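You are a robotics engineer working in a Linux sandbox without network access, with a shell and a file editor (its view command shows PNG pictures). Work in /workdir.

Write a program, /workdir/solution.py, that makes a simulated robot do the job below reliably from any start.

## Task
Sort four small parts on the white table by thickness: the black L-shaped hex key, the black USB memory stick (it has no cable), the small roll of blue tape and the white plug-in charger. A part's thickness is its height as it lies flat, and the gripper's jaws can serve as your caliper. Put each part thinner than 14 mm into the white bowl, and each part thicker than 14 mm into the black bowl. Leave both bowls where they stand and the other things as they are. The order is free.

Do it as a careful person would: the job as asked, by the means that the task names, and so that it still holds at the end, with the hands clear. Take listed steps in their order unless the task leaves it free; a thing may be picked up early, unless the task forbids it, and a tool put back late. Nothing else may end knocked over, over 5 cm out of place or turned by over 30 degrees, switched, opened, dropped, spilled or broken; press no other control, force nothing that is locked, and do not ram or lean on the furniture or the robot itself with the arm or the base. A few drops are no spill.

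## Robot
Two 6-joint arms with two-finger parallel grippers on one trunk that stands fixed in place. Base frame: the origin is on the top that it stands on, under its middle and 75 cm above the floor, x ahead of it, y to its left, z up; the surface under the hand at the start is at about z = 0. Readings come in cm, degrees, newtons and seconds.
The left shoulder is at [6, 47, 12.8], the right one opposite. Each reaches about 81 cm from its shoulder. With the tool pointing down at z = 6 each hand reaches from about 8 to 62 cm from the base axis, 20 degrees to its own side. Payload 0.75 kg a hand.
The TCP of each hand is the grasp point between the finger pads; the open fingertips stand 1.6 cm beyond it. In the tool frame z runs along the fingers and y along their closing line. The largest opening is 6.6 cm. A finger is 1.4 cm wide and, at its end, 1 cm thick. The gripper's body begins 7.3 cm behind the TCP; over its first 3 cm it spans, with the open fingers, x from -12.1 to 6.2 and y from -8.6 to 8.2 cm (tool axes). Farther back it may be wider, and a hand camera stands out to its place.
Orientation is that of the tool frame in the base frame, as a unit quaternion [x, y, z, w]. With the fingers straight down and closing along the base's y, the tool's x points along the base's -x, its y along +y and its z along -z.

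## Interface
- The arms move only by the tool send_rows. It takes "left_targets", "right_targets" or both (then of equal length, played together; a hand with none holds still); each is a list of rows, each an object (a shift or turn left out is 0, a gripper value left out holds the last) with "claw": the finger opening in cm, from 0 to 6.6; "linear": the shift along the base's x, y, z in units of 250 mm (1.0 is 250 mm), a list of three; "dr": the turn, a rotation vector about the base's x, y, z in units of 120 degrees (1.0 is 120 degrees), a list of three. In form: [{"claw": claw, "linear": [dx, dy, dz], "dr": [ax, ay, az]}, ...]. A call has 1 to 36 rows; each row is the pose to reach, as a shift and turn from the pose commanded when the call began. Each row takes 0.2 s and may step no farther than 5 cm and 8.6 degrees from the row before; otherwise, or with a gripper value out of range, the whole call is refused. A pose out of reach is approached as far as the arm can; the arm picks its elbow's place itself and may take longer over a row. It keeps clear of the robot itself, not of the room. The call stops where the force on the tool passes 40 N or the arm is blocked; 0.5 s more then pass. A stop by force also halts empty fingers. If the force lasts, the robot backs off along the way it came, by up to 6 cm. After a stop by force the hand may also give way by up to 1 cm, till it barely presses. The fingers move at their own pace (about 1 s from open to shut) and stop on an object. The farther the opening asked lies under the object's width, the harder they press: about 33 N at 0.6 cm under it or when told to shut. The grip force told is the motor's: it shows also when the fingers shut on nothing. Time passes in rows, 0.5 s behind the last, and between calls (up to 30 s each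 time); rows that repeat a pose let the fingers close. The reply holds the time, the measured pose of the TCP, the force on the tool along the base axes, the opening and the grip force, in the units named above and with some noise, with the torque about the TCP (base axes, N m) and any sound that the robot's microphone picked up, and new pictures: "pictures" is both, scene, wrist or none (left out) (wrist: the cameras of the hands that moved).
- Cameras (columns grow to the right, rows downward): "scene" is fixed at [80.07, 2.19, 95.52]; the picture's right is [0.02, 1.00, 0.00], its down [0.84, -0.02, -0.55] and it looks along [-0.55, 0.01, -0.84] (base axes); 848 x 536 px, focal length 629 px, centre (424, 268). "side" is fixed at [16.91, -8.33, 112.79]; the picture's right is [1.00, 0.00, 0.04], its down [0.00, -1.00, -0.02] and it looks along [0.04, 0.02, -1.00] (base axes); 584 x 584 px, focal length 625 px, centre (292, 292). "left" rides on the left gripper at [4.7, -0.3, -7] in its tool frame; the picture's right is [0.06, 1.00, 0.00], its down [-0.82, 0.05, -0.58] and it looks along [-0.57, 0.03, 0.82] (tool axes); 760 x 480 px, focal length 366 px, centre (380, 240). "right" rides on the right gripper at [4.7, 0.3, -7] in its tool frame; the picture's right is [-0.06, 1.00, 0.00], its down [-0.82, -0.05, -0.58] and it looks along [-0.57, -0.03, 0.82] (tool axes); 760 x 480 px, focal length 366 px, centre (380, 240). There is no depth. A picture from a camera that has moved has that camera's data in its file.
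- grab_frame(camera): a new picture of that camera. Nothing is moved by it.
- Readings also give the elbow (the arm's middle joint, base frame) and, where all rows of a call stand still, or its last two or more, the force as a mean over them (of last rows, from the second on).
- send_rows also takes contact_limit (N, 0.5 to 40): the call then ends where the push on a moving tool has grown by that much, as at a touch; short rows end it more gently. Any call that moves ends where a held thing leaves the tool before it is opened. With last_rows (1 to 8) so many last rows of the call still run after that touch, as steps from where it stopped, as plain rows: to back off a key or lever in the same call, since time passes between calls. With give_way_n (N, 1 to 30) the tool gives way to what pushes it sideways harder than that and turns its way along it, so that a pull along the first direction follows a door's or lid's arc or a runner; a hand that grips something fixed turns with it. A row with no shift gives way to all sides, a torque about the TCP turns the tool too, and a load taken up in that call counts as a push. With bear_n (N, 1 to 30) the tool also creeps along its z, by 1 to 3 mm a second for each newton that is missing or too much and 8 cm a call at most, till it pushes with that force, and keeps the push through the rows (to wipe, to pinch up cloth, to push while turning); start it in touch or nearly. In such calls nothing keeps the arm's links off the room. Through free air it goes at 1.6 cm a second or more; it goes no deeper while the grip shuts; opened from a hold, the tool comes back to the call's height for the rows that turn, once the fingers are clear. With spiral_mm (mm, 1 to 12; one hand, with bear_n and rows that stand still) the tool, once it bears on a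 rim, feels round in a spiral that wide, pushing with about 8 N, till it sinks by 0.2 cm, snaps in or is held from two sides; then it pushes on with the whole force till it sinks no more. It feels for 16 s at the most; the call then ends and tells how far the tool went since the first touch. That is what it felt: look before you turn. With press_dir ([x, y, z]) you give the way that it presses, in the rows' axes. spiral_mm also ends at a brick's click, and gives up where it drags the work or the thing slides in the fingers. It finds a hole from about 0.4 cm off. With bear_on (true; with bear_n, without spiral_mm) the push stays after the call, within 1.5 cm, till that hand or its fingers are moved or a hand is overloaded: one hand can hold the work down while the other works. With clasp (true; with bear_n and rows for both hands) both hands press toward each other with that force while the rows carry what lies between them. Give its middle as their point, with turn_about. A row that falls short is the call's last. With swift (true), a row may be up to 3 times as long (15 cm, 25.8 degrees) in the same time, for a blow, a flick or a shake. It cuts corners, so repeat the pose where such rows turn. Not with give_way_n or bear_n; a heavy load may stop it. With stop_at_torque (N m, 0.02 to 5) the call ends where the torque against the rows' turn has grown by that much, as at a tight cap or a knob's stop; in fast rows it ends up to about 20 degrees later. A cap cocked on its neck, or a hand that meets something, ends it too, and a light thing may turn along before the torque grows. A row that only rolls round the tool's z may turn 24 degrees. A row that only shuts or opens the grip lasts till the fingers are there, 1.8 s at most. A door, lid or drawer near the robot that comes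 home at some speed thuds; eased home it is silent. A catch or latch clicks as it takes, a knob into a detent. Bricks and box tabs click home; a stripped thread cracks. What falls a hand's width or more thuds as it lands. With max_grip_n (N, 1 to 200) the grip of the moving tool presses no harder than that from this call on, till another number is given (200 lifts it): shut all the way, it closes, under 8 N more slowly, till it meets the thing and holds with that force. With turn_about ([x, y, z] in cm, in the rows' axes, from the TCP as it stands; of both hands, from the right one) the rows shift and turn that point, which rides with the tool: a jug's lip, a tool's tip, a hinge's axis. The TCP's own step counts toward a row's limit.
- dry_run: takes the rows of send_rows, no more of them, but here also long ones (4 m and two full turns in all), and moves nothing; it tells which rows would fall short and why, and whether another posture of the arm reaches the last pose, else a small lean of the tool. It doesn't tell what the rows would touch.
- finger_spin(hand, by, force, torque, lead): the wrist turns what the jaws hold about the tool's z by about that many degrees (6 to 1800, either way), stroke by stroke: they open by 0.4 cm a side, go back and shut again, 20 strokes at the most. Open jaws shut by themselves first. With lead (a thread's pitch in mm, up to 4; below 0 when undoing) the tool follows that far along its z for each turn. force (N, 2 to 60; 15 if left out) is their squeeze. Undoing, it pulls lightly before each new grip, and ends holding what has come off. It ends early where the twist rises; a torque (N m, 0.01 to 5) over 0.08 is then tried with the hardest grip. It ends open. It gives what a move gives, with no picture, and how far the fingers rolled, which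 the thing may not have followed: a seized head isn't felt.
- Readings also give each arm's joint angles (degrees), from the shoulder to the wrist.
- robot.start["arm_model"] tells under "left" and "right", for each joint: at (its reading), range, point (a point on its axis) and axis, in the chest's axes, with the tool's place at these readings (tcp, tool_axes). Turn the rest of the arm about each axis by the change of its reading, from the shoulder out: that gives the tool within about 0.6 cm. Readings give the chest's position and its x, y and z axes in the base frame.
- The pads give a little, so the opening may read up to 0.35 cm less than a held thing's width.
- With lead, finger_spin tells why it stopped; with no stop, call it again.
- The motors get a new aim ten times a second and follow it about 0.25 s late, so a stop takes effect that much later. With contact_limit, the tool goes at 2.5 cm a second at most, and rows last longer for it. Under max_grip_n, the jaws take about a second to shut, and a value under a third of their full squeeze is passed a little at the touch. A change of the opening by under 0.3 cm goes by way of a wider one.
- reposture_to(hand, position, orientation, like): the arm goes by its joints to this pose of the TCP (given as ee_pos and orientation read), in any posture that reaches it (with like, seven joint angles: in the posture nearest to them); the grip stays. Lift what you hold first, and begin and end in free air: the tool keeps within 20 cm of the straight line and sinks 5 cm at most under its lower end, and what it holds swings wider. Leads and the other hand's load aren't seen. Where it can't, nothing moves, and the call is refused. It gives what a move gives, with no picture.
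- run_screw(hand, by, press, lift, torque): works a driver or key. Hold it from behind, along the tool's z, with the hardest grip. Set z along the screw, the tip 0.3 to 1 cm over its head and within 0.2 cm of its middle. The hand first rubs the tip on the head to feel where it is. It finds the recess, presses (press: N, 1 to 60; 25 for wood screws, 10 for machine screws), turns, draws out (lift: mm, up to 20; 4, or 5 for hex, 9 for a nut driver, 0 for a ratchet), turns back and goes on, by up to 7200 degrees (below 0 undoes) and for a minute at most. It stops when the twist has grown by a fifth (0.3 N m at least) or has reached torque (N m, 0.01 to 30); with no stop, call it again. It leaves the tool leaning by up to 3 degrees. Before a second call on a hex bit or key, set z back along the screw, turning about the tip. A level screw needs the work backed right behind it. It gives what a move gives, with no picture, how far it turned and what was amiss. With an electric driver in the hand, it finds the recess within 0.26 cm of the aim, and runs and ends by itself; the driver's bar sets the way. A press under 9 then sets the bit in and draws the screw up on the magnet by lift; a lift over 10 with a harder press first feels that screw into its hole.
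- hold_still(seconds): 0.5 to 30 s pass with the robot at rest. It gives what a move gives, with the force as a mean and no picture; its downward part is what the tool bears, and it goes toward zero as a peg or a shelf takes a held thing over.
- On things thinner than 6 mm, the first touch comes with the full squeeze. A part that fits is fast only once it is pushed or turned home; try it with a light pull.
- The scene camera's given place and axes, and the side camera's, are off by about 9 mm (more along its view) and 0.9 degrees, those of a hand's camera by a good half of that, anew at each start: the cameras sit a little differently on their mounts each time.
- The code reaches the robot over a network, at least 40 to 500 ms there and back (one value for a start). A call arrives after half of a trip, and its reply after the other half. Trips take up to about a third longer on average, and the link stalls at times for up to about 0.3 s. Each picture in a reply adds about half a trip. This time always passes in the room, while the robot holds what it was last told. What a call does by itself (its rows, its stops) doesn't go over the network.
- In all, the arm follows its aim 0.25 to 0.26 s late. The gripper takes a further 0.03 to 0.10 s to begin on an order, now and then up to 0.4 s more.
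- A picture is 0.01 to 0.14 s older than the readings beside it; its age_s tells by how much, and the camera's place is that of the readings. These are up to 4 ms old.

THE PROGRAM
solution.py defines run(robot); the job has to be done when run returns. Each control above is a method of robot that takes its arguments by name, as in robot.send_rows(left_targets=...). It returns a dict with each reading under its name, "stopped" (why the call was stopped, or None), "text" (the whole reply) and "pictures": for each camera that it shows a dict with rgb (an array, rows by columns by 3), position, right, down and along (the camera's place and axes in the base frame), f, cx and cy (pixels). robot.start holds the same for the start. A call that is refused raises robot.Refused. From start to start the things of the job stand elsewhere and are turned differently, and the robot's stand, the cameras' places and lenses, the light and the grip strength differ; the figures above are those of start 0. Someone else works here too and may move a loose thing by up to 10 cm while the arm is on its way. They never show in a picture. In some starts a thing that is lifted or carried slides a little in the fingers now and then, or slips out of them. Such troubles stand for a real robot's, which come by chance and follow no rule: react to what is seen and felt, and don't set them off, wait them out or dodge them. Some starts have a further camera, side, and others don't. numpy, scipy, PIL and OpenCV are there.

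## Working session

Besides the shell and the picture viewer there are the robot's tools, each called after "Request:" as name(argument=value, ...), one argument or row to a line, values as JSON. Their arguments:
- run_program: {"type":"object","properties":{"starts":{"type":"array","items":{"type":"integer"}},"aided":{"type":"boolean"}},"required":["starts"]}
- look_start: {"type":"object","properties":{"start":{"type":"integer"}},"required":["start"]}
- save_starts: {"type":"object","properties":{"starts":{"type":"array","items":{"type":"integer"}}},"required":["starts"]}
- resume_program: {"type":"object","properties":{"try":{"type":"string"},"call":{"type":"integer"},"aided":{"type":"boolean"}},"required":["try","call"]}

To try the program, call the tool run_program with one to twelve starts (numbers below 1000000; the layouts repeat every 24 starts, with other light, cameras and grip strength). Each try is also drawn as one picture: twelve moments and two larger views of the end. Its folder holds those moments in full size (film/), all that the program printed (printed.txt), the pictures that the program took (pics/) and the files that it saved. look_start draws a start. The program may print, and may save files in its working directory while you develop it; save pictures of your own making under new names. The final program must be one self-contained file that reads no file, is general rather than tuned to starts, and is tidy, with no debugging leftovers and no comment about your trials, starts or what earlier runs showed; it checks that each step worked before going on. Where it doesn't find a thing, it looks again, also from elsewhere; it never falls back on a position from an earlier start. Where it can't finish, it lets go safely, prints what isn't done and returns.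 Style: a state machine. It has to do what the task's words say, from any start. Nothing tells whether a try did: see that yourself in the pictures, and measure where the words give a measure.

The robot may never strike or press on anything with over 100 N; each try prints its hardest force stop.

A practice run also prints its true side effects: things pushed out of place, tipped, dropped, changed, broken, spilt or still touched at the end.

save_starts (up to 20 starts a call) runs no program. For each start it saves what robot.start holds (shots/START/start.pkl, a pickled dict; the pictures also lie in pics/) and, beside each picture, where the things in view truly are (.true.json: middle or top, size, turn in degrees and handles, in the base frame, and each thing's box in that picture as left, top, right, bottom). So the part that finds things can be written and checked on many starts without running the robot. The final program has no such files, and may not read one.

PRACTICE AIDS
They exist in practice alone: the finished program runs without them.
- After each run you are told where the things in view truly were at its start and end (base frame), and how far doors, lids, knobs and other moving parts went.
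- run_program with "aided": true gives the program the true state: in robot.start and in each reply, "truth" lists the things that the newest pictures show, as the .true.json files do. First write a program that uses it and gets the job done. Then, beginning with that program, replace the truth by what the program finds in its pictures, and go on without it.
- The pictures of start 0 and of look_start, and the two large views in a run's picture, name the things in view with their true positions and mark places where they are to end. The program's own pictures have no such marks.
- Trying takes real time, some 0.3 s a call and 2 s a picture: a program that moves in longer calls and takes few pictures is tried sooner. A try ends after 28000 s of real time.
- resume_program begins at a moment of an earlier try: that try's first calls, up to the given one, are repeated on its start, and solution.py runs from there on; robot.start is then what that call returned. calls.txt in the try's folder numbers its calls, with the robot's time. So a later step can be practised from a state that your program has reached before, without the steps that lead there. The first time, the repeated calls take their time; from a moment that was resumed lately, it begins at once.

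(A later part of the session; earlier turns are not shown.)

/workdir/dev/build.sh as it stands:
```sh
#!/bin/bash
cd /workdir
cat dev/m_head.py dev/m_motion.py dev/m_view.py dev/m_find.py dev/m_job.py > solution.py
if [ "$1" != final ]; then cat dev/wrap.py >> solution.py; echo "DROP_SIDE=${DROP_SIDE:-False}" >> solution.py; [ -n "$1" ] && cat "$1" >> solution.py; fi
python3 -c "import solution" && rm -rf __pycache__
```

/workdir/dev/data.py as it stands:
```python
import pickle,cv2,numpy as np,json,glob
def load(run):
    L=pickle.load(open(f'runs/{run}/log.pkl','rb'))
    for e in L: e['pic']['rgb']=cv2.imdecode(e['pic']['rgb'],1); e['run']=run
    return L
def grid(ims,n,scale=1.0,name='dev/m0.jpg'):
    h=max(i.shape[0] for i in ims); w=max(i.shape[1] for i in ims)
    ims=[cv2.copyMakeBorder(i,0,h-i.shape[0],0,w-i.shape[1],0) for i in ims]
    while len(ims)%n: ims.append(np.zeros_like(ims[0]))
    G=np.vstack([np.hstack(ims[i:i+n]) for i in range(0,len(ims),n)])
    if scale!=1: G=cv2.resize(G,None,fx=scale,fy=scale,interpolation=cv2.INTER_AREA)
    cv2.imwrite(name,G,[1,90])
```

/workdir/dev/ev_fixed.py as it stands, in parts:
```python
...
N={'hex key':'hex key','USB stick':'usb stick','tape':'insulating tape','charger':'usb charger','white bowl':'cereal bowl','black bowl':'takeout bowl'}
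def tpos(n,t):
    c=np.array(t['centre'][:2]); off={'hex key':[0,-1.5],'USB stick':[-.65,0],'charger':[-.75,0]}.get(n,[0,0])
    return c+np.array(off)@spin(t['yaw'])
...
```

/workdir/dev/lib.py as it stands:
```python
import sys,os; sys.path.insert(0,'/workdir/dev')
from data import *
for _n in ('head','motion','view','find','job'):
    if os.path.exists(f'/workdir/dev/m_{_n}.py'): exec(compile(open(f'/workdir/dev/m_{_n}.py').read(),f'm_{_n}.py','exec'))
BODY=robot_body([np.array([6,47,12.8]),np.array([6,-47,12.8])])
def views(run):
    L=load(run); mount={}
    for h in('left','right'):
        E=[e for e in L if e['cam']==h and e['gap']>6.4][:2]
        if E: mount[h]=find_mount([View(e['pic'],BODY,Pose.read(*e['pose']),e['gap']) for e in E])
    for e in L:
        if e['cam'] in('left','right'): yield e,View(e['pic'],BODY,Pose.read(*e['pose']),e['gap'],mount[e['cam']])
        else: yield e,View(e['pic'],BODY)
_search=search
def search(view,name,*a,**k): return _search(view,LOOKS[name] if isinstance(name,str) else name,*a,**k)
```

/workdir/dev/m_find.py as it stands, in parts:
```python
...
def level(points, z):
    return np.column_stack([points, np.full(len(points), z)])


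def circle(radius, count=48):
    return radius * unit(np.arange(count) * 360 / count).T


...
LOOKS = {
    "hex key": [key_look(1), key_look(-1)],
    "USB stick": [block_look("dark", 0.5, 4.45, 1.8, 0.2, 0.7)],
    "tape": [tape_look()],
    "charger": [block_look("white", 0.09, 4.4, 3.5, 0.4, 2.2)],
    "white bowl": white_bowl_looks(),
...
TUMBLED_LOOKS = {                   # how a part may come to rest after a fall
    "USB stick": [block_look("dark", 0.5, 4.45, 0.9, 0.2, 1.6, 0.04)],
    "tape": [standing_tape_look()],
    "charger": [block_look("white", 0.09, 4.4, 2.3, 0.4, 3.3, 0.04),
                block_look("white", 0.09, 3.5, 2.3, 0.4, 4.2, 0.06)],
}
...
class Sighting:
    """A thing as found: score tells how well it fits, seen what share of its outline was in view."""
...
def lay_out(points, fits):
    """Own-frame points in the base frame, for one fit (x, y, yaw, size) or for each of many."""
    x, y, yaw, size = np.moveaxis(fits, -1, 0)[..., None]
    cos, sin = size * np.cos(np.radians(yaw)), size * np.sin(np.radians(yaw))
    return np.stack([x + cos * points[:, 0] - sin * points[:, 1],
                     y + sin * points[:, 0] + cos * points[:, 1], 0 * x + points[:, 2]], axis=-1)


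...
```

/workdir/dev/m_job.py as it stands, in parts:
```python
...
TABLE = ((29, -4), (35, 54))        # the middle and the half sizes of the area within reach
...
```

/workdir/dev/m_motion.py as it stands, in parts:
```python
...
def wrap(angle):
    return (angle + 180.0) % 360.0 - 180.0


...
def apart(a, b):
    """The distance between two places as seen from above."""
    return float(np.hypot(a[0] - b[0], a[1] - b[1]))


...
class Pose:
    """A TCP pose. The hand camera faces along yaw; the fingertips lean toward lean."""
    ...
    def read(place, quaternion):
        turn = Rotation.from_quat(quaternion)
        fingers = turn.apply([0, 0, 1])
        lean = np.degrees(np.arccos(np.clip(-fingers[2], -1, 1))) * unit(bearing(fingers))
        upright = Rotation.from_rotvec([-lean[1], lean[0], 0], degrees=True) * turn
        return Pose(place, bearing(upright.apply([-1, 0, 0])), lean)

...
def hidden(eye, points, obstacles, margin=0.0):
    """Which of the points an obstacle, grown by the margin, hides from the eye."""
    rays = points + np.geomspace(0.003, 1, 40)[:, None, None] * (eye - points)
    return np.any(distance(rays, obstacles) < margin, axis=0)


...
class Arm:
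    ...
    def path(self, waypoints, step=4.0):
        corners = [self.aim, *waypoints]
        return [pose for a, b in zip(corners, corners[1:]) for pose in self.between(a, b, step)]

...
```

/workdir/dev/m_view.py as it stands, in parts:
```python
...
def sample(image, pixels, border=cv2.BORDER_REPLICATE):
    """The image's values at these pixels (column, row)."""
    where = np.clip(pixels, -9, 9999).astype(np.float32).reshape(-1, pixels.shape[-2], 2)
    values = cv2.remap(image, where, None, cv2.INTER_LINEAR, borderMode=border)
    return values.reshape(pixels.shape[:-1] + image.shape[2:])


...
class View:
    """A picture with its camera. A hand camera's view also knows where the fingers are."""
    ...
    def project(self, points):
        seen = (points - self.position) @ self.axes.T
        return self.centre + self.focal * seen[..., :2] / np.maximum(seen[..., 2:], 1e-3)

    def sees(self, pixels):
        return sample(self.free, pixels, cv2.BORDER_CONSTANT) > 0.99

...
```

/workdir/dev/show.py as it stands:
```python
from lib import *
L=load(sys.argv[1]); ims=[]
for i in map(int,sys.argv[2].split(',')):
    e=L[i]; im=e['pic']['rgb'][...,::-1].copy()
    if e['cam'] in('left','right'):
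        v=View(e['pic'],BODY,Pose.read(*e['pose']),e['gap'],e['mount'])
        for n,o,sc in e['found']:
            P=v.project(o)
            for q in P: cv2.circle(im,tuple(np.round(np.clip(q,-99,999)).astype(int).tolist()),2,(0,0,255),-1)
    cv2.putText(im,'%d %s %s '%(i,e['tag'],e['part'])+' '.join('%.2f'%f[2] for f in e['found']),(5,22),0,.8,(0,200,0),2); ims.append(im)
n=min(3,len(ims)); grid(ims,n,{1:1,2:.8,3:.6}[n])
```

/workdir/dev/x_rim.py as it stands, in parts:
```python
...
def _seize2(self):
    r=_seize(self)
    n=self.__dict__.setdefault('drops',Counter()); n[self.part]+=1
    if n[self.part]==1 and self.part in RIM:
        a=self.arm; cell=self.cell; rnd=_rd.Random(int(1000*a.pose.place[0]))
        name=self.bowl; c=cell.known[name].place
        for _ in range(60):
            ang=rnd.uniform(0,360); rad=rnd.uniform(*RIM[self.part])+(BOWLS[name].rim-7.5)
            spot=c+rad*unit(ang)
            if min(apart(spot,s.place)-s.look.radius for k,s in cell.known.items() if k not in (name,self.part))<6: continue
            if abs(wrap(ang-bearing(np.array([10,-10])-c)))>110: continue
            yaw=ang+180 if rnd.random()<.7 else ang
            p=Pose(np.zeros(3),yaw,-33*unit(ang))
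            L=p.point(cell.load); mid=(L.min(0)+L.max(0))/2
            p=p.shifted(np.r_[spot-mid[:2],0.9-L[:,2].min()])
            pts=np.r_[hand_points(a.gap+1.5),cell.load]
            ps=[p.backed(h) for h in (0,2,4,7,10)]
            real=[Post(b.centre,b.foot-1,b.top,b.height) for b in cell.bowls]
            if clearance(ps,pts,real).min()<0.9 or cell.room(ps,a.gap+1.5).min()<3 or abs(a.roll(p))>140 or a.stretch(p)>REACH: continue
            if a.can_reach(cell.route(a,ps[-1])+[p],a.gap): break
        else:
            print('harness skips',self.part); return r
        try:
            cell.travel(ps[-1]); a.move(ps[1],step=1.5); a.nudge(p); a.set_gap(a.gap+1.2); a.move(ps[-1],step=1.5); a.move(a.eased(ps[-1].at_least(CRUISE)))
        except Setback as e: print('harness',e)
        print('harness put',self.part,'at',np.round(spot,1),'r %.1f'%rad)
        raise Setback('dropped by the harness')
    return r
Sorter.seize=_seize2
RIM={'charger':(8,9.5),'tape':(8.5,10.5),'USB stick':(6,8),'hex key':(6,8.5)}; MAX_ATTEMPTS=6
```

```bash
cd /workdir; python3 - <<'EOF'
s=open('dev/x_rim.py').read()
s=s.replace("yaw=ang+180 if rnd.random()<.7 else ang","yaw=ang+rnd.choice((180,0,90,-90,90,-90,135,-135))")
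s=s.replace("for _ in range(60):","for _k in range(400):").replace("rad=rnd.uniform(*RIM[self.part])+","rad=RIM[self.part][0]+_k*.012+")
s=s.replace("b.foot-1,b.top","b.foot-1.5,b.top").replace("<0.9 or","<0.7 or").replace("a.gap+1.5","a.gap+1.2")
s=s.replace("RIM={'charger':(8,9.5),'tape':(8.5,10.5),'USB stick':(6,8),'hex key':(6,8.5)}","RIM={'USB stick':(5.5,8),'hex key':(5.5,8.5)}")
open('dev/x_rim.py','w').write(s)
EOF
dev/build.sh dev/x_rim.py
```

```text
(no output)
```

Request:
run_program(
  starts=[120,121,122,118],
  aided=true,
)

```text
start 120: the program ran to its end; ended at 1092 s after 836 calls; force stops 0; side effects: none; picture: runs/027_start120/film.png
truly, at the start (base frame, cm): usb stick middle [12.7, -24.9, 0.5], turned -52.0 degrees; cereal bowl middle [32.3, -24.8, 3.4], turned -9.0 degrees; usb charger middle [22.4, -5.9, 1.2], turned -150.0 degrees; takeout bowl middle [46.2, -4.1, 3.5], turned 100.0 degrees; insulating tape middle [5.9, -12.7, 1.0], turned -40.0 degrees; hex key middle [17.6, -36.8, 0.3], turned -45.0 degrees; potato middle [29.9, 45.9, 2.6], turned 70.0 degrees; raisin bagel middle [41.0, 34.3, 1.9]; marker pen middle [25.7, -48.0, 0.9], turned 0.0 degrees; onion middle [46.7, -30.0, 3.9], turned 10.0 degrees; wide usb plug middle [24.6, 58.8, 0.3], turned -140.0 degrees; dinner plate middle [53.7, -50.0, 1.3], turned 0.0 degrees; chilli middle [40.9, 22.8, 0.9], turned 0.0 degrees; long usb cable middle [53.8, 67.0, 0.2]; paper cup middle [60.7, -28.0, 5.6], turned 0.0 degrees; cross screwdriver middle [31.0, 76.0, 1.5], turned 8.0 degrees
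truly, at the end (base frame, cm): usb stick middle [19.2, -23.0, 0.5], turned -18.0 degrees; cereal bowl middle [34.3, -25.6, 3.4], turned -11.0 degrees; usb charger middle [45.7, -4.4, 1.6], turned -143.0 degrees; takeout bowl middle [46.2, -4.1, 3.5], turned 100.0 degrees; insulating tape middle [46.8, -4.5, 3.8], turned -57.0 degrees; hex key middle [33.6, -19.9, 0.3], turned -163.0 degrees; potato middle [29.9, 45.9, 2.6], turned 70.0 degrees; marker pen middle [25.7, -48.0, 0.9], turned 0.0 degrees; wide usb plug middle [24.6, 58.8, 0.3], turned -140.0 degrees; raisin bagel middle [41.0, 34.3, 1.9]; onion middle [46.7, -30.0, 3.9], turned 10.0 degrees; dinner plate middle [53.7, -50.0, 1.3], turned 0.0 degrees; chilli middle [40.9, 22.8, 0.9], turned 0.0 degrees; long usb cable middle [53.8, 67.0, 0.2]; paper cup middle [60.7, -28.0, 5.6], turned 0.0 degrees; banana middle [44.5, 14.2, 1.6]
charger: 23 mm thick, for the black bowl
tape: 19 mm thick, for the black bowl
USB stick: 9 mm thick, for the white bowl
harness put USB stick at [ 24.  -22.3] r 8.6
seize: dropped by the harness
the USB stick does not show in the white bowl
approach: the USB stick is no longer in sight
approach: the USB stick is no longer in sight
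hex key: 5 mm thick, for the white bowl
harness put hex key at [ 31.8 -17.4] r 7.3
seize: dropped by the harness
the hex key does not show in the white bowl
approach: the hex key is no longer in sight
find: the hex key was not found
approach: the USB stick is no longer in sight
approach: the USB stick is no longer in sight
find: the hex key was not found
find: the hex key was not found
find: the hex key was not found
not done: USB stick, hex key
cpu 240 pics 232

start 121: the program ran to its end; ended at 421 s after 337 calls; force stops 0; side effects: none; picture: runs/027_start121/film.png
truly, at the start (base frame, cm): usb stick middle [27.0, -16.5, 0.5], turned 18.0 degrees; cereal bowl middle [43.2, -17.1, 3.4], turned -176.0 degrees; usb charger middle [27.0, 15.6, 1.2], turned -70.0 degrees; takeout bowl middle [42.4, 7.6, 3.5], turned 83.0 degrees; insulating tape middle [18.9, 2.3, 1.0], turned 136.0 degrees; hex key middle [23.3, -27.9, 0.3], turned 55.0 degrees; marker pen middle [36.0, -38.0, 0.9], turned 0.0 degrees; onion middle [57.0, -20.0, 3.9], turned 10.0 degrees; banana middle [44.5, 24.2, 1.6]; chilli middle [40.9, 32.8, 0.9], turned 0.0 degrees; paper cup middle [71.0, -18.0, 5.6], turned 0.0 degrees; dinner plate middle [64.0, -40.0, 1.3], turned 0.0 degrees
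truly, at the end (base frame, cm): usb stick middle [45.2, -16.4, 1.3], turned 35.0 degrees; cereal bowl middle [44.8, -16.5, 3.4], turned -177.0 degrees; usb charger middle [42.9, 7.6, 1.6], turned -49.0 degrees; takeout bowl middle [42.4, 7.6, 3.5], turned 83.0 degrees; insulating tape middle [42.6, 8.5, 3.8], turned 157.0 degrees; hex key middle [41.3, -21.7, 0.3], turned -32.0 degrees; potato middle [29.9, 55.9, 2.6], turned 70.0 degrees; raisin bagel middle [41.0, 44.3, 1.9]; marker pen middle [36.0, -38.0, 0.9], turned 0.0 degrees; chilli middle [40.9, 32.8, 0.9], turned 0.0 degrees; banana middle [44.5, 24.2, 1.6]; dinner plate middle [64.0, -40.0, 1.3], turned 0.0 degrees
charger: 24 mm thick, for the black bowl
tape: 18 mm thick, for the black bowl
USB stick: 9 mm thick, for the white bowl
harness put USB stick at [ 35.2 -21. ] r 8.6
seize: dropped by the harness
the USB stick does not show in the white bowl
hex key: 5 mm thick, for the white bowl
harness put hex key at [ 40.  -23.9] r 8.5
seize: dropped by the harness
the hex key does not show in the white bowl
approach: the hex key is no longer in sight
approach: the hex key is no longer in sight
approach: the hex key is no longer in sight
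approach: the hex key is no longer in sight
not done: hex key
cpu 52 pics 51

start 122: the program ran to its end; ended at 513 s after 377 calls; force stops 0; side effects: none; picture: runs/027_start122/film.png
truly, at the start (base frame, cm): usb stick middle [11.8, -1.9, 0.5], turned 73.0 degrees; cereal bowl middle [24.9, -14.2, 3.4], turned 73.0 degrees; usb charger middle [13.5, 18.6, 1.2], turned -159.0 degrees; takeout bowl middle [40.2, 8.3, 3.5], turned -3.0 degrees; insulating tape middle [10.5, 7.3, 1.0], turned -120.0 degrees; hex key middle [10.5, -19.4, 0.3], turned -91.0 degrees; onion middle [49.2, -20.0, 3.9], turned 10.0 degrees; banana middle [44.5, 24.2, 1.6]; chilli middle [40.9, 32.8, 0.9], turned 0.0 degrees; paper cup middle [63.2, -18.0, 5.6], turned 0.0 degrees; marker pen middle [28.2, -38.0, 0.9], turned 0.0 degrees; raisin bagel middle [41.0, 44.3, 1.9]; dinner plate middle [56.2, -40.0, 1.3], turned 0.0 degrees
truly, at the end (base frame, cm): usb stick middle [20.3, -7.9, 0.5], turned 45.0 degrees; cereal bowl middle [24.9, -14.2, 3.4], turned 73.0 degrees; usb charger middle [41.0, 7.4, 1.6], turned -53.0 degrees; takeout bowl middle [40.2, 8.3, 3.5], turned -3.0 degrees; insulating tape middle [40.8, 8.0, 3.8], turned -77.0 degrees; hex key middle [23.7, -15.0, 2.8], turned 79.0 degrees; potato middle [29.9, 55.9, 2.6], turned 70.0 degrees; raisin bagel middle [41.0, 44.3, 1.9]; marker pen middle [28.2, -38.0, 0.9], turned 0.0 degrees; chilli middle [40.9, 32.8, 0.9], turned 0.0 degrees; wide usb plug middle [24.6, 68.8, 0.3], turned -140.0 degrees; banana middle [44.5, 24.2, 1.6]; dinner plate middle [56.2, -40.0, 1.3], turned 0.0 degrees; onion middle [49.2, -20.0, 3.9], turned 10.0 degrees
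charger: 23 mm thick, for the black bowl
tape: 19 mm thick, for the black bowl
USB stick: 9 mm thick, for the white bowl
harness put USB stick at [18.9 -8.6] r 8.5
seize: dropped by the harness
the USB stick does not show in the white bowl
approach: the USB stick is no longer in sight
approach: the USB stick is no longer in sight
hex key: 5 mm thick, for the white bowl
harness put hex key at [ 18.2 -19.7] r 7.4
seize: dropped by the harness
the hex key does not show in the white bowl
approach: the USB stick is no longer in sight
approach: the USB stick is no longer in sight
approach: the USB stick is no longer in sight
not done: USB stick
cpu 76 pics 73

start 118: the program ran to its end; ended at 760 s after 494 calls; force stops 0; side effects: none; picture: runs/027_start118/film.png
truly, at the start (base frame, cm): usb stick middle [8.8, -20.9, 0.5], turned 41.0 degrees; cereal bowl middle [35.0, -20.1, 3.4], turned 178.0 degrees; usb charger middle [19.5, 3.8, 1.2], turned -90.0 degrees; takeout bowl middle [42.5, 1.0, 3.5], turned 17.0 degrees; insulating tape middle [12.4, -4.9, 1.0], turned -134.0 degrees; hex key middle [15.9, -36.1, 0.3], turned 86.0 degrees; raisin bagel middle [41.0, 39.3, 1.9]; potato middle [29.9, 50.9, 2.6], turned 70.0 degrees; marker pen middle [28.0, -43.0, 0.9], turned 0.0 degrees; onion middle [49.0, -25.0, 3.9], turned 10.0 degrees; dinner plate middle [56.0, -45.0, 1.3], turned 0.0 degrees; chilli middle [40.9, 27.8, 0.9], turned 0.0 degrees; wide usb plug middle [24.6, 63.8, 0.3], turned -140.0 degrees; paper cup middle [63.0, -23.0, 5.6], turned 0.0 degrees; banana middle [44.5, 19.2, 1.6]; long usb cable middle [53.8, 72.0, 0.2]
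truly, at the end (base frame, cm): usb stick middle [36.5, -20.0, 1.3], turned 40.0 degrees; cereal bowl middle [36.0, -19.8, 3.4], turned 175.0 degrees; usb charger middle [43.4, 0.3, 1.6], turned -47.0 degrees; takeout bowl middle [42.5, 1.0, 3.5], turned 17.0 degrees; insulating tape middle [43.2, 0.6, 3.8], turned -114.0 degrees; hex key middle [34.5, -22.3, 0.3], turned -65.0 degrees; potato middle [29.9, 50.9, 2.6], turned 70.0 degrees; marker pen middle [28.0, -43.0, 0.9], turned 0.0 degrees; raisin bagel middle [41.0, 39.3, 1.9]; wide usb plug middle [24.6, 63.8, 0.3], turned -140.0 degrees; chilli middle [40.9, 27.8, 0.9], turned 0.0 degrees; dinner plate middle [56.0, -45.0, 1.3], turned 0.0 degrees; onion middle [49.0, -25.0, 3.9], turned 10.0 degrees; banana middle [44.5, 19.2, 1.6]; long usb cable middle [53.8, 72.0, 0.2]
charger: 23 mm thick, for the black bowl
tape: 19 mm thick, for the black bowl
USB stick: 8 mm thick, for the white bowl
harness put USB stick at [ 27.1 -22.7] r 8.4
seize: dropped by the harness
the USB stick does not show in the white bowl
hex key: 5 mm thick, for the white bowl
harness put hex key at [ 29.5 -25.5] r 8.5
seize: dropped by the harness
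the hex key does not show in the white bowl
find: the hex key was not found
find: the hex key was not found
find: the hex key was not found
find: the hex key was not found
find: the hex key was not found
not done: hex key
cpu 144 pics 113
```

```bash
cd /workdir; grep -v '^      #' runs/027_start122/trace.txt | awk '/dropped by/{f=1} f' | head -60
```

```text
  SETBACK dropped by the harness
RECOVER USB stick #181 t224
CONFIRM USB stick #184 t228
    p25 wrist white bowl: [L1 1.00 s0.81 e[-0.6, -1.3]] [L0 0.72 s0.80 e[-0.5, -1.1]]
    p25 inbowl dark 0.0
CHOOSE USB stick #187 t233
FIND USB stick #187 t233
    p26 wrist USB stick: [L0 0.93 s1.00 e[-0.8, -1.9]] [L1 0.39 s1.00 e[0.6, -1.1]]
    p27 wrist USB stick: [L1 0.52 s1.00 e[-1.3, -1.4]] [L1 0.43 s1.00 e[-1.9, -2.4]]
    p28 wrist USB stick: [L0 0.99 s1.00 e[-1.6, -2.2]] [L1 0.72 s1.00 e[-1.5, -2.6]]
    p29 wrist USB stick: [L0 0.79 s1.00 e[-1.0, -2.0]] [L0 0.48 s1.00 e[0.7, -0.6]]
    p31 fixed USB stick: [L0 0.96 s1.00 e[-0.0, -0.5]] [L0 0.78 s1.00 e[0.7, 0.3]]
    p31 fixed USB stick: [L1 0.80 s1.00 e[0.3, 0.3]] [L0 0.74 s1.00 e[0.2, 0.2]]
    p32 wrist USB stick: [L0 0.97 s1.00 e[-0.9, -1.7]] [L0 0.68 s1.00 e[0.0, -0.8]]
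APPROACH USB stick #205 t255
    p33 track creamB: [0.46 s1.00 d[0.2, -0.4]]
    p33 track dark: [0.50 s1.00 d[0.6, 0.0]]
    p33 wrist USB stick: [L1 0.63 s1.00 e[-11.6, -13.2]] [L1 0.54 s1.00 e[-11.4, -9.7]]
  SETBACK the USB stick is no longer in sight
RECOVER USB stick #208 t263
CHOOSE USB stick #210 t267
FIND USB stick #210 t267
    p34 wrist USB stick: [L0 0.79 s1.00 e[-0.9, -1.8]] [L1 0.44 s1.00 e[-1.4, -1.8]]
    p35 wrist USB stick: [L0 0.93 s1.00 e[-0.9, -1.8]] [L1 0.50 s1.00 e[-1.5, -1.6]]
APPROACH USB stick #216 t273
    p36 track creamB: [0.49 s0.98 d[0.1, -0.3]]
    p36 track dark: [0.50 s1.00 d[0.5, 0.2]]
    p36 wrist USB stick: [L1 0.67 s1.00 e[-11.6, -13.2]] [L1 0.53 s1.00 e[-1.7, -0.1]]
  SETBACK the USB stick is no longer in sight
RECOVER USB stick #219 t282
CHOOSE USB stick #221 t285
FIND hex key #221 t285
    p37 wrist hex key: [L0 1.00 s1.00 e[-0.5, -1.8]] [L1 0.50 s1.00 e[3.8, -6.5]]
APPROACH hex key #225 t292
    p38 track creamB: [0.31 s0.25 d[0.0, -0.5]]
    p38 track dark: [1.00 s1.00 d[0.6, 0.0]]
    p39 track creamB: [0.00 s0.00 d[-0.9, -0.9]]
    p39 track dark: [1.00 s1.00 d[0.3, 0.3]]
    grasp right pt[1, 0] roll3 tilt(0, 0) gap2.8 cost0.0
STRADDLE hex key #230 t297
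SEIZE hex key #244 t311
  SETBACK dropped by the harness
RECOVER hex key #254 t328
CONFIRM hex key #257 t331
    p40 wrist white bowl: [L1 1.00 s0.81 e[-0.6, -1.3]] [L1 1.00 s0.83 e[-0.9, -1.2]]
    p40 inbowl dark 0.0
CHOOSE hex key #260 t335
FIND hex key #260 t335
    p41 wrist hex key: [L0 0.58 s1.00 e[-0.1, 3.5]] [L0 0.54 s1.00 e[-0.8, -2.2]]
    p42 wrist hex key: [L1 0.52 s1.00 e[-2.1, -2.2]] [L0 0.51 s1.00 e[-1.8, -2.5]]
    p44 fixed hex key: [L0 0.53 s1.00 e[-0.1, -0.5]] [L1 0.52 s1.00 e[-0.3, -0.4]]
    p44 fixed hex key: [L1 0.89 s1.00 e[-2.8, 56.4]] [L0 0.80 s1.00 e[-2.4, 56.8]]
    p45 wrist hex key: [L0 0.13 s0.67 e[10.5, 70.9]] [L0 0.09 s1.00 e[7.2, 66.2]]
    p46 wrist hex key: [L0 0.87 s0.54 e[-4.8, -3.7]] [L1 0.66 s0.64 e[-7.7, -0.9]]
    p47 wrist hex key: [L0 0.62 s1.00 e[-0.8, -2.2]] [L0 0.57 s1.00 e[0.1, 3.7]]
    p48 wrist hex key: [L0 0.54 s1.00 e[-0.8, -1.5]] [L1 0.48 s1.00 e[-1.0, -1.3]]
    p49 wrist hex key: [L0 0.54 s1.00 e[-0.8, -2.2]] [L1 0.51 s1.00 e[-1.0, -2.0]]
    p50 wrist hex key: [L0 0.55 s1.00 e[-0.8, -1.6]] [L1 0.49 s1.00 e[-1.1, -1.4]]
APPROACH hex key #289 t374
    p51 track creamB: [0.66 s0.50 d[-1.1, -0.2]]
```

```bash
cd /workdir; grep -v '^      #' runs/027_start121/trace.txt | awk '/dropped by/{f=1} f' | head -80
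```

```text
  SETBACK dropped by the harness
RECOVER USB stick #178 t209
CONFIRM USB stick #181 t215
    p22 wrist white bowl: [L1 0.97 s0.79 e[-0.2, -0.2]] [L0 0.87 s0.80 e[0.0, -0.2]]
    p22 inbowl dark 0.0
CHOOSE USB stick #184 t217
FIND USB stick #184 t217
    p23 wrist USB stick: [L0 1.00 s1.00 e[-0.3, -0.4]] [L1 0.71 s1.00 e[-0.6, -1.1]]
    p24 wrist USB stick: [L0 1.00 s1.00 e[-0.1, -0.5]] [L1 0.69 s1.00 e[-0.1, -1.0]]
APPROACH USB stick #190 t222
    p25 track creamB: [0.69 s0.94 d[-0.4, -0.6]]
    p25 track dark: [1.00 s1.00 d[0.1, 0.2]]
    p26 track creamB: [0.72 s0.48 d[-0.7, -0.5]]
    p26 track dark: [0.00 s1.00 d[0.0, 0.9]]
    p26 wrist USB stick: [L0 0.99 s1.00 e[-0.1, -0.7]] [L1 0.76 s1.00 e[-0.1, -1.8]]
    p27 track creamB: [0.76 s0.38 d[0.1, -0.3]]
    p27 track dark: [1.00 s1.00 d[0.2, 0.3]]
    p28 track creamB: [0.25 s0.12 d[-0.6, 0.0]]
    p28 track dark: [1.00 s1.00 d[0.1, 0.0]]
    grasp right pt[0.0, 0.0] roll-25 tilt(0, 0) gap4.1 cost0.2
STRADDLE USB stick #202 t236
SEIZE USB stick #216 t251
CARRY USB stick #218 t254
    p29 wrist white bowl: [L1 1.00 s0.58 e[0.1, -0.2]] [L0 0.77 s0.56 e[0.2, -0.1]]
RELEASE USB stick #222 t258
CONFIRM USB stick #228 t267
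    p30 wrist white bowl: [L1 0.98 s0.79 e[-0.2, -0.2]] [L0 0.82 s0.77 e[0.1, -0.2]]
    p30 inbowl dark 7.0
CHOOSE USB stick #231 t268
FIND hex key #231 t268
    p31 wrist hex key: [L0 1.00 s1.00 e[0.2, -0.6]] [L1 0.55 s1.00 e[-0.9, 5.5]]
APPROACH hex key #234 t271
    p32 track dark: [1.00 s1.00 d[-0.1, 0.0]]
    p33 track dark: [1.00 s0.82 d[0.1, 0.2]]
    grasp right pt[1, 0] roll13 tilt(0, 0) gap2.8 cost0.1
STRADDLE hex key #239 t276
SEIZE hex key #253 t291
  SETBACK dropped by the harness
RECOVER hex key #263 t309
CONFIRM hex key #266 t312
    p34 wrist white bowl: [L1 0.98 s0.81 e[-0.2, -0.3]] [L0 0.90 s0.80 e[0.1, -0.2]]
    p34 inbowl dark 7.3
CHOOSE hex key #269 t316
FIND hex key #269 t316
    p35 wrist hex key: [L0 0.95 s1.00 e[-0.5, -0.3]] [L0 0.81 s0.54 e[-2.3, 6.0]]
    p36 wrist hex key: [L0 0.97 s1.00 e[-0.0, -0.4]] [L1 0.56 s1.00 e[6.1, 1.5]]
APPROACH hex key #275 t322
    p37 track creamB: [0.79 s1.00 d[-0.8, 0.1]]
    p37 track dark: [0.89 s1.00 d[-0.4, -0.0]]
    p37 wrist hex key: [L0 0.87 s1.00 e[-0.5, -0.2]] [L1 0.51 s1.00 e[-0.3, -0.5]]
    p38 track creamB: [0.36 s0.29 d[0.6, 0.4]]
    p38 track dark: [0.95 s0.73 d[0.0, 0.0]]
    grasp right pt[1, 0] roll30 tilt(24, 0) gap2.3 cost0.2
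DRAG hex key #280 t331
CHOOSE hex key #296 t352
FIND hex key #296 t352
    p39 wrist hex key: [L0 0.95 s1.00 e[-0.4, -0.2]] [L1 0.61 s1.00 e[-0.6, -0.1]]
    p40 wrist hex key: [L0 0.95 s1.00 e[-0.1, -0.3]] [L1 0.52 s1.00 e[5.9, 1.2]]
APPROACH hex key #302 t358
    p41 track creamB: [0.62 s1.00 d[0.5, -0.7]]
    p41 track dark: [0.80 s1.00 d[-0.0, 0.3]]
    p41 wrist hex key: [L0 0.78 s1.00 e[-0.4, 0.1]] [L1 0.52 s1.00 e[6.0, 1.7]]
    p42 track creamB: [0.66 s0.33 d[-0.5, 0.5]]
    p42 track dark: [0.55 s0.21 d[0.0, 0.2]]
    p42 wrist hex key: [L0 0.93 s0.40 e[-2.6, 6.4]] [L1 0.38 s0.75 e[-6.4, -1.4]]
  SETBACK the hex key is no longer in sight
RECOVER hex key #307 t367
CHOOSE hex key #309 t371
FIND hex key #309 t371
    p43 wrist hex key: [L0 0.91 s1.00 e[-0.3, -0.2]] [L1 0.52 s1.00 e[5.9, 1.3]]
APPROACH hex key #312 t373
    p44 track creamB: [0.67 s1.00 d[-0.9, 0.2]]
    p44 track dark: [0.47 s1.00 d[-0.3, -0.1]]
    p44 wrist hex key: [L0 0.47 s1.00 e[-0.6, -0.3]] [L1 0.41 s1.00 e[-0.9, -0.1]]
  SETBACK the hex key is no longer in sight
RECOVER hex key #315 t380
CHOOSE hex key #317 t384
FIND hex key #317 t384
    p45 wrist hex key: [L0 0.95 s1.00 e[-0.1, -0.3]] [L1 0.51 s1.00 e[6.0, 1.4]]
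APPROACH hex key #320 t386
```

```bash
cd /workdir; OMP_NUM_THREADS=1 python3 dev/show.py 027_start122 26,27,33,41,46,50; cp dev/m0.jpg dev/m1.jpg; OMP_NUM_THREADS=1 python3 dev/show.py 027_start121 36,37,38,41,42,44
```

```text
(no output)
```

View /workdir/dev/m1.jpg

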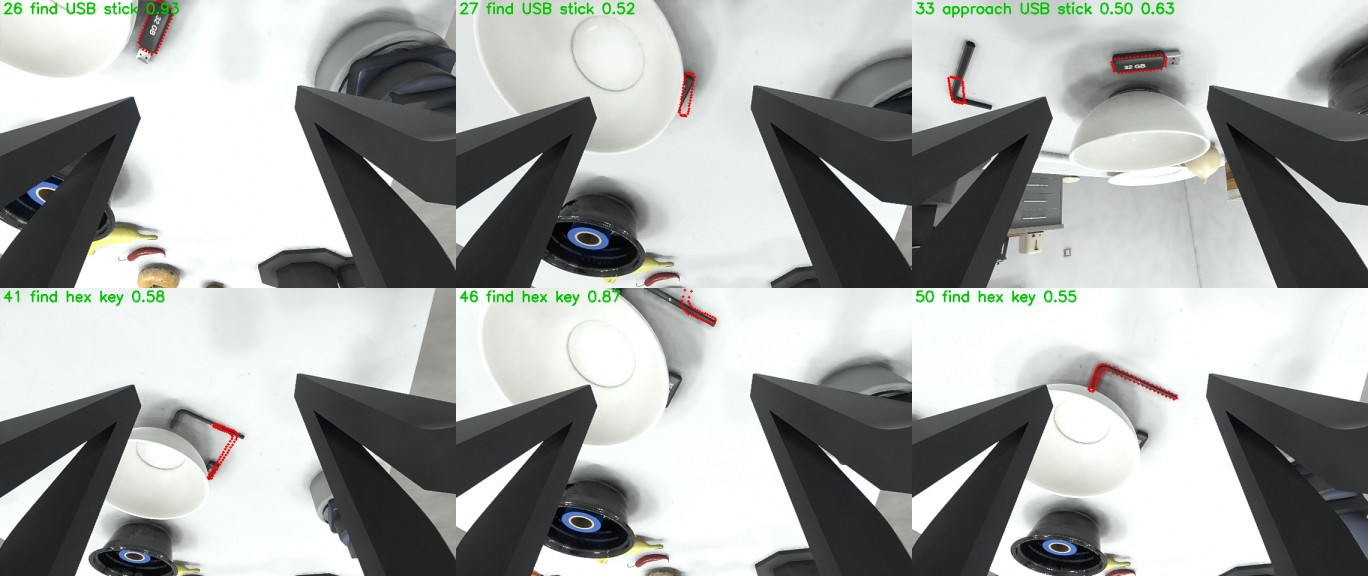

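View /workdir/dev/m0.jpg

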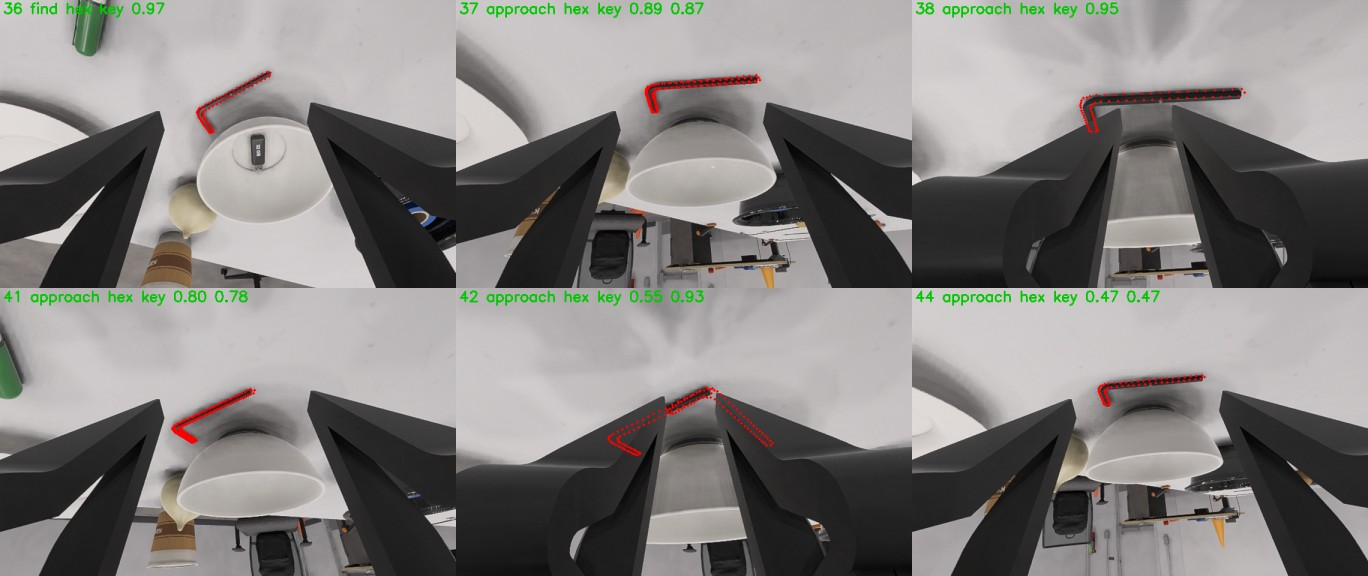

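```bash
cd /workdir; cat > dev/ev_bare.py <<'EOF'
from lib import *
import lib
from ev_fixed import N,tpos
import multiprocessing as mp
cv2.setNumThreads(1)
def one(run):
    out=[]
    try: L=load(run)
    except Exception as ex: return out
    for k,e in enumerate(L):
        if 'tag' not in e or 'mount' not in e or k<2: continue
        wrist=e['cam'] in('left','right')
        if wrist:
            P=Pose.read(*e['pose']); v=View(e['pic'],BODY,P,e['gap'],e['mount'])
            if e['load'] is not None: continue
            centre,reach=P.place[:2],np.full(2,max(12,min(25,P.place[2])))
        else:
            if k>4 and k%3: continue
            v=View(e['pic'],BODY); centre,reach=TABLE
        rgb=cv2.GaussianBlur(np.asarray(e['pic']['rgb'],np.float32),(0,0),0.8); grey=rgb.mean(2)
        lo,hi=np.percentile(grey[v.free>0],[70,90]); tab=np.median(rgb[(grey>=lo)&(grey<=hi)&(v.free>0)],axis=0)
        n=rgb/np.maximum(tab,1); low,high=n.min(2),n.max(2)
        for name in('hex key','USB stick','charger'):
            if wrist and name!=e['part'] and (k+len(name))%4: continue
            t=e['truth'].get(N[name]); tp=tpos(name,t) if t and 'yaw' in t else None
            for li,look in enumerate(LOOKS[name]+TUMBLED_LOOKS.get(name,[])):
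                old=lib.bare_share; lib.bare_share=lambda *a:1.0
                S=lib._search(v,[look],centre,reach); lib.bare_share=old
                for s in S:
                    if s.score<.55: continue
                    fit=np.r_[s.place,s.yaw,1]; rings=[]
                    for edge in(look.upper,look.lower):
                        ring=lay_out(edge-level(look.inward,0),fit); px=v.project(ring)
                        rings.append((sample(low,px),sample(high,px),v.sees(px),~hidden(v.position,ring,v.body,margin=1.8)))
                    core=sample(high,v.project(lay_out(look.core,fit)))
                    out.append(dict(run=run,i=k,wrist=wrist,name=name,li=li,score=s.score,seen=s.seen,place=s.place,yaw=s.yaw,err=apart(s.place,tp) if tp is not None else 99,
                        dyaw=wrap(s.yaw-t['yaw']) if tp is not None else 0,z=t['centre'][2] if t else -1,rings=rings,core=core,h=v.position[2],
                        bowls=[np.array(e['truth'][b]['centre'][:2]) for b in('cereal bowl','takeout bowl') if b in e['truth']]))
    return out
if __name__=='__main__':
    runs=sorted(r[5:] for p in sys.argv[1:] for r in glob.glob('runs/%s_start*'%p) if os.path.exists(r+'/log.pkl'))
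    with mp.Pool(2) as p: R=sum(p.map(one,runs,1),[])
    pickle.dump(R,open('/tmp/bare.pkl','wb')); print(len(runs),len(R))
EOF
time OMP_NUM_THREADS=1 python3 dev/ev_bare.py 022 023 024 026 027
```

```text
Still running in the background as job /tmp/bash_jobs.1000/8ec5584bcd60 (pid 2877).
```

```bash
cd /workdir; awk '/^DRAG/{f=1} f' runs/027_start121/trace.txt | head -24; python3 - <<'EOF'
import sys; sys.path.insert(0,'dev')
from data import *
L=load('027_start121')
for e in L[33:46]: print(e['i'],e['tag'],[ (np.round(e['truth'][n]['centre'],1).tolist(),e['truth'][n].get('yaw')) for n in('hex key','cereal bowl')])
EOF
```

```text
DRAG hex key #280 t331
      #281 t332 r [39.59, -25.82, 4.56] g0.01 F[-10.0, -5.0, 2.0] 
      #282 t334 r [39.71, -25.36, 3.81] g0.01 F[-8.0, -6.0, 3.0] 
      #283 t334 r [40.05, -25.05, 3.18] g0.01 F[-9.0, -5.0, 4.0] 
      #284 t336 r [40.19, -24.79, 2.58] g0.01 F[-5.0, -4.0, 4.0] 
      #285 t336 r [40.26, -24.72, 2.31] g0.01 F[-6.0, -3.0, 5.0] 
      #286 t338 r [40.33, -24.71, 2.02] g0.01 F[-6.0, -2.0, 5.0] 
      #287 t339 r [40.43, -24.64, 1.83] g0.01 F[-2.0, -2.0, 6.0] 
      #288 t340 r [40.59, -24.56, 1.81] g0.01 F[-1.0, -1.0, 10.0] 
      #289 t341 r [40.64, -24.51, 1.81] g0.01 F[-2.0, -2.0, 12.0] 
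      #290 t342 r [40.64, -24.51, 1.8] g0.01 F[-0.0, -1.0, 11.0] 
      #291 t343 r [40.64, -24.51, 1.8] g0.01 F[-2.0, -1.0, 7.0] 
      #292 t344 r [40.64, -24.51, 1.81] g0.01 F[-2.0, -1.0, 6.0] 
      #293 t345 r [40.61, -24.56, 1.8] g0.01 F[-0.0, -2.0, 3.0] 
      #294 t346 r [40.48, -24.68, 1.78] g0.01 F[-4.0, -2.0, -1.0] 
      #295 t350 r [36.43, -27.98, 1.66] g0.01 F[16.0, 12.0, 10.0] 
      #296 t352 r [33.33, -32.53, 15.49] g0.01 F[2.0, 1.0, -9.0] 
CHOOSE hex key #296 t352
FIND hex key #296 t352
      #298 t355 r [30.37, -31.04, 16.44] g6.59 F[-8.0, -6.0, -3.0] 
    p39 wrist hex key: [L0 0.95 s1.00 e[-0.4, -0.2]] [L1 0.61 s1.00 e[-0.6, -0.1]]
      #301 t358 r [35.81, -26.45, 16.37] g6.59 F[-8.0, -6.0, -2.0] 
    p40 wrist hex key: [L0 0.95 s1.00 e[-0.1, -0.3]] [L1 0.52 s1.00 e[5.9, 1.2]]
APPROACH hex key #302 t358
33 approach [([23.3, -27.9, 0.3], 55.0), ([44.8, -16.5, 3.4], -177.0)]
34 confirm [([40.8, -22.1, 0.3], -32.0), ([44.8, -16.5, 3.4], -177.0)]
35 find [([40.8, -22.1, 0.3], -32.0), ([44.8, -16.5, 3.4], -177.0)]
36 find [([40.8, -22.1, 0.3], -32.0), ([44.8, -16.5, 3.4], -177.0)]
37 approach [([40.8, -22.1, 0.3], -32.0), ([44.8, -16.5, 3.4], -177.0)]
38 approach [([40.8, -22.1, 0.3], -32.0), ([44.8, -16.5, 3.4], -177.0)]
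39 find [([41.3, -21.7, 0.3], -32.0), ([44.8, -16.5, 3.4], -177.0)]
40 find [([41.3, -21.7, 0.3], -32.0), ([44.8, -16.5, 3.4], -177.0)]
41 approach [([41.3, -21.7, 0.3], -32.0), ([44.8, -16.5, 3.4], -177.0)]
42 approach [([41.3, -21.7, 0.3], -32.0), ([44.8, -16.5, 3.4], -177.0)]
43 find [([41.3, -21.7, 0.3], -32.0), ([44.8, -16.5, 3.4], -177.0)]
44 approach [([41.3, -21.7, 0.3], -32.0), ([44.8, -16.5, 3.4], -177.0)]
45 find [([41.3, -21.7, 0.3], -32.0), ([44.8, -16.5, 3.4], -177.0)]
```

```bash
cd /workdir; cat /tmp/bash_jobs.1000/8ec5584bcd60/stdout; cat > dev/ev_bare2.py <<'EOF'
import pickle,numpy as np,sys
R=pickle.load(open('/tmp/bare.pkl','rb'))
def wrap(a): return (a+180)%360-180
def bare(r,fn):
    out=[]
    for low,high,sees,clear in r['rings']:
        c=clear&sees
        if c.mean()<.3: c=sees
        out.append(fn(low,high,r)[c].mean() if c.any() else 0)
    return max(out)
V={'old':lambda l,h,r:(h-l<.12)&(l>.6),
   '.45':lambda l,h,r:(h-l<.12)&(l>.45),
   '.35':lambda l,h,r:(h-l<.12)&(l>.35),
   '.25':lambda l,h,r:(h-l<.12)&(l>.25),
   'ramp.2-.5':lambda l,h,r:(h-l<.12)*np.clip((l-.2)/.3,0,1),
   'ramp.15-.45':lambda l,h,r:(h-l<.12)*np.clip((l-.15)/.3,0,1)}
def near_bowl(r): return min([np.hypot(*(b-r['place'])) for b in r['bowls']]+[99])
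for name in('hex key','USB stick','charger'):
  for wrist in(True,False):
    Q=[r for r in R if r['name']==name and r['wrist']==wrist and r['li']<(2 if name=='hex key' else 1)]
    per=180 if name!='hex key' else 360
    for k,fn in V.items():
        best={}; false={}
        for r in Q:
            s=r['score']*min(1,bare(r,fn)/.85)**2
            key=(r['run'],r['i'])
            if r['err']<3.0 and r['z']<1.3 and abs((r['dyaw']+90)%180-90)<12:
                if s>best.get(key,(0,))[0]: best[key]=(s,near_bowl(r))
            elif r['err']>7 and near_bowl(r)>5 and r['seen']>.72: false[key]=max(false.get(key,0),s)
        t=np.array([v[0] for v in best.values() if v[1]>13]); tb=np.array([v[0] for v in best.values() if 6<v[1]<=13]+[1]); f=np.array(list(false.values())+[0])
        print('%-9s %d %-11s'%(name,wrist,k),'open n%d <.8: %d <.62: %d'%(len(t),(t<.8).sum(),(t<.62).sum()),'| bowl n%d <.8: %d <.62: %d'%(len(tb),(tb<.8).sum(),(tb<.62).sum()),'| false >.5 %d >.62 %d >.8 %d >.9 %d'%tuple((f>x).sum() for x in(.5,.62,.8,.9)))
EOF
python3 dev/ev_bare2.py
```

```text
36 9143
hex key   1 old         open n119 <.8: 3 <.62: 2 | bowl n72 <.8: 52 <.62: 27 | false >.5 26 >.62 14 >.8 1 >.9 0
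hex key   1 .45         open n119 <.8: 3 <.62: 2 | bowl n72 <.8: 27 <.62: 6 | false >.5 33 >.62 17 >.8 1 >.9 0
hex key   1 .35         open n119 <.8: 2 <.62: 1 | bowl n72 <.8: 27 <.62: 6 | false >.5 43 >.62 21 >.8 1 >.9 0
hex key   1 .25         open n119 <.8: 1 <.62: 0 | bowl n72 <.8: 27 <.62: 6 | false >.5 56 >.62 21 >.8 1 >.9 0
hex key   1 ramp.2-.5   open n119 <.8: 2 <.62: 1 | bowl n72 <.8: 27 <.62: 6 | false >.5 51 >.62 19 >.8 1 >.9 0
hex key   1 ramp.15-.45 open n119 <.8: 2 <.62: 1 | bowl n72 <.8: 27 <.62: 6 | false >.5 56 >.62 21 >.8 1 >.9 0
hex key   0 old         open n70 <.8: 0 <.62: 0 | bowl n6 <.8: 3 <.62: 1 | false >.5 29 >.62 24 >.8 8 >.9 0
hex key   0 .45         open n70 <.8: 0 <.62: 0 | bowl n6 <.8: 3 <.62: 1 | false >.5 31 >.62 25 >.8 8 >.9 0
hex key   0 .35         open n70 <.8: 0 <.62: 0 | bowl n6 <.8: 3 <.62: 1 | false >.5 42 >.62 28 >.8 8 >.9 0
hex key   0 .25         open n70 <.8: 0 <.62: 0 | bowl n6 <.8: 3 <.62: 1 | false >.5 50 >.62 31 >.8 8 >.9 0
hex key   0 ramp.2-.5   open n70 <.8: 0 <.62: 0 | bowl n6 <.8: 3 <.62: 1 | false >.5 36 >.62 27 >.8 8 >.9 0
hex key   0 ramp.15-.45 open n70 <.8: 0 <.62: 0 | bowl n6 <.8: 3 <.62: 1 | false >.5 42 >.62 28 >.8 8 >.9 0
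USB stick 1 old         open n175 <.8: 6 <.62: 2 | bowl n36 <.8: 7 <.62: 5 | false >.5 26 >.62 19 >.8 2 >.9 0
USB stick 1 .45         open n175 <.8: 6 <.62: 2 | bowl n36 <.8: 1 <.62: 0 | false >.5 27 >.62 20 >.8 6 >.9 0
USB stick 1 .35         open n175 <.8: 6 <.62: 2 | bowl n36 <.8: 0 <.62: 0 | false >.5 27 >.62 20 >.8 6 >.9 0
USB stick 1 .25         open n175 <.8: 3 <.62: 1 | bowl n36 <.8: 0 <.62: 0 | false >.5 29 >.62 21 >.8 6 >.9 0
USB stick 1 ramp.2-.5   open n175 <.8: 5 <.62: 1 | bowl n36 <.8: 0 <.62: 0 | false >.5 27 >.62 20 >.8 6 >.9 0
USB stick 1 ramp.15-.45 open n175 <.8: 3 <.62: 1 | bowl n36 <.8: 0 <.62: 0 | false >.5 27 >.62 20 >.8 6 >.9 0
USB stick 0 old         open n70 <.8: 1 <.62: 0 | bowl n6 <.8: 0 <.62: 0 | false >.5 1 >.62 1 >.8 0 >.9 0
USB stick 0 .45         open n70 <.8: 1 <.62: 0 | bowl n6 <.8: 0 <.62: 0 | false >.5 4 >.62 4 >.8 0 >.9 0
USB stick 0 .35         open n70 <.8: 1 <.62: 0 | bowl n6 <.8: 0 <.62: 0 | false >.5 15 >.62 13 >.8 2 >.9 0
USB stick 0 .25         open n70 <.8: 1 <.62: 0 | bowl n6 <.8: 0 <.62: 0 | false >.5 34 >.62 24 >.8 11 >.9 1
USB stick 0 ramp.2-.5   open n70 <.8: 1 <.62: 0 | bowl n6 <.8: 0 <.62: 0 | false >.5 15 >.62 9 >.8 0 >.9 0
USB stick 0 ramp.15-.45 open n70 <.8: 1 <.62: 0 | bowl n6 <.8: 0 <.62: 0 | false >.5 20 >.62 14 >.8 4 >.9 0
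charger   1 old         open n189 <.8: 7 <.62: 1 | bowl n45 <.8: 25 <.62: 25 | false >.5 50 >.62 13 >.8 0 >.9 0
charger   1 .45         open n189 <.8: 6 <.62: 0 | bowl n45 <.8: 21 <.62: 5 | false >.5 70 >.62 19 >.8 1 >.9 0
charger   1 .35         open n189 <.8: 6 <.62: 0 | bowl n45 <.8: 9 <.62: 3 | false >.5 80 >.62 21 >.8 1 >.9 0
charger   1 .25         open n189 <.8: 6 <.62: 0 | bowl n45 <.8: 4 <.62: 2 | false >.5 90 >.62 26 >.8 1 >.9 0
charger   1 ramp.2-.5   open n189 <.8: 6 <.62: 0 | bowl n45 <.8: 8 <.62: 3 | false >.5 85 >.62 22 >.8 1 >.9 0
charger   1 ramp.15-.45 open n189 <.8: 6 <.62: 0 | bowl n45 <.8: 3 <.62: 2 | false >.5 89 >.62 24 >.8 1 >.9 0
charger   0 old         open n70 <.8: 1 <.62: 0 | bowl n1 <.8: 0 <.62: 0 | false >.5 63 >.62 53 >.8 0 >.9 0
charger   0 .45         open n70 <.8: 1 <.62: 0 | bowl n1 <.8: 0 <.62: 0 | false >.5 110 >.62 88 >.8 0 >.9 0
charger   0 .35         open n70 <.8: 1 <.62: 0 | bowl n1 <.8: 0 <.62: 0 | false >.5 113 >.62 96 >.8 5 >.9 0
charger   0 .25         open n70 <.8: 1 <.62: 0 | bowl n1 <.8: 0 <.62: 0 | false >.5 114 >.62 101 >.8 8 >.9 1
charger   0 ramp.2-.5   open n70 <.8: 1 <.62: 0 | bowl n1 <.8: 0 <.62: 0 | false >.5 114 >.62 101 >.8 0 >.9 0
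charger   0 ramp.15-.45 open n70 <.8: 1 <.62: 0 | bowl n1 <.8: 0 <.62: 0 | false >.5 114 >.62 106 >.8 1 >.9 0
```

```bash
cd /workdir; cat > /tmp/t2.py <<'EOF'
import sys; sys.path.insert(0,'dev')
src=open('dev/ev_bare2.py').read().split("for name in(")[0]; exec(src)
from lib import *
fn=lambda l,h,r:(h-l<.12)&(l>.3)
ims=[]; seen=set()
for r in R:
    if not r['wrist']: continue
    s=r['score']*min(1,bare(r,fn)/.85)**2
    if r['err']>7 and near_bowl(r)>5 and r['seen']>.72 and s>.78 and (r['run'],r['i'],r['name']) not in seen:
        seen.add((r['run'],r['i'],r['name']))
        e=load(r['run'])[r['i']]; v=View(e['pic'],BODY,Pose.read(*e['pose']),e['gap'],e['mount'])
        look=(LOOKS[r['name']]+TUMBLED_LOOKS.get(r['name'],[]))[r['li']]
        im=e['pic']['rgb'][...,::-1].copy()
        for q in v.project(Sighting(look,r['place'],r['yaw']).outline): cv2.circle(im,tuple(np.round(np.clip(q,-99,999)).astype(int).tolist()),2,(0,0,255),-1)
        cv2.putText(im,'%s %d %s L%d %.2f old %.2f'%(r['run'][:3]+r['run'][9:],r['i'],r['name'],r['li'],s,r['score']*min(1,bare(r,V['old'])/.85)**2),(5,25),0,.9,(0,200,0),2); ims.append(im)
print(len(ims)); grid(ims[:24],4,.5)
EOF
OMP_NUM_THREADS=1 python3 /tmp/t2.py
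```

```text
32
```

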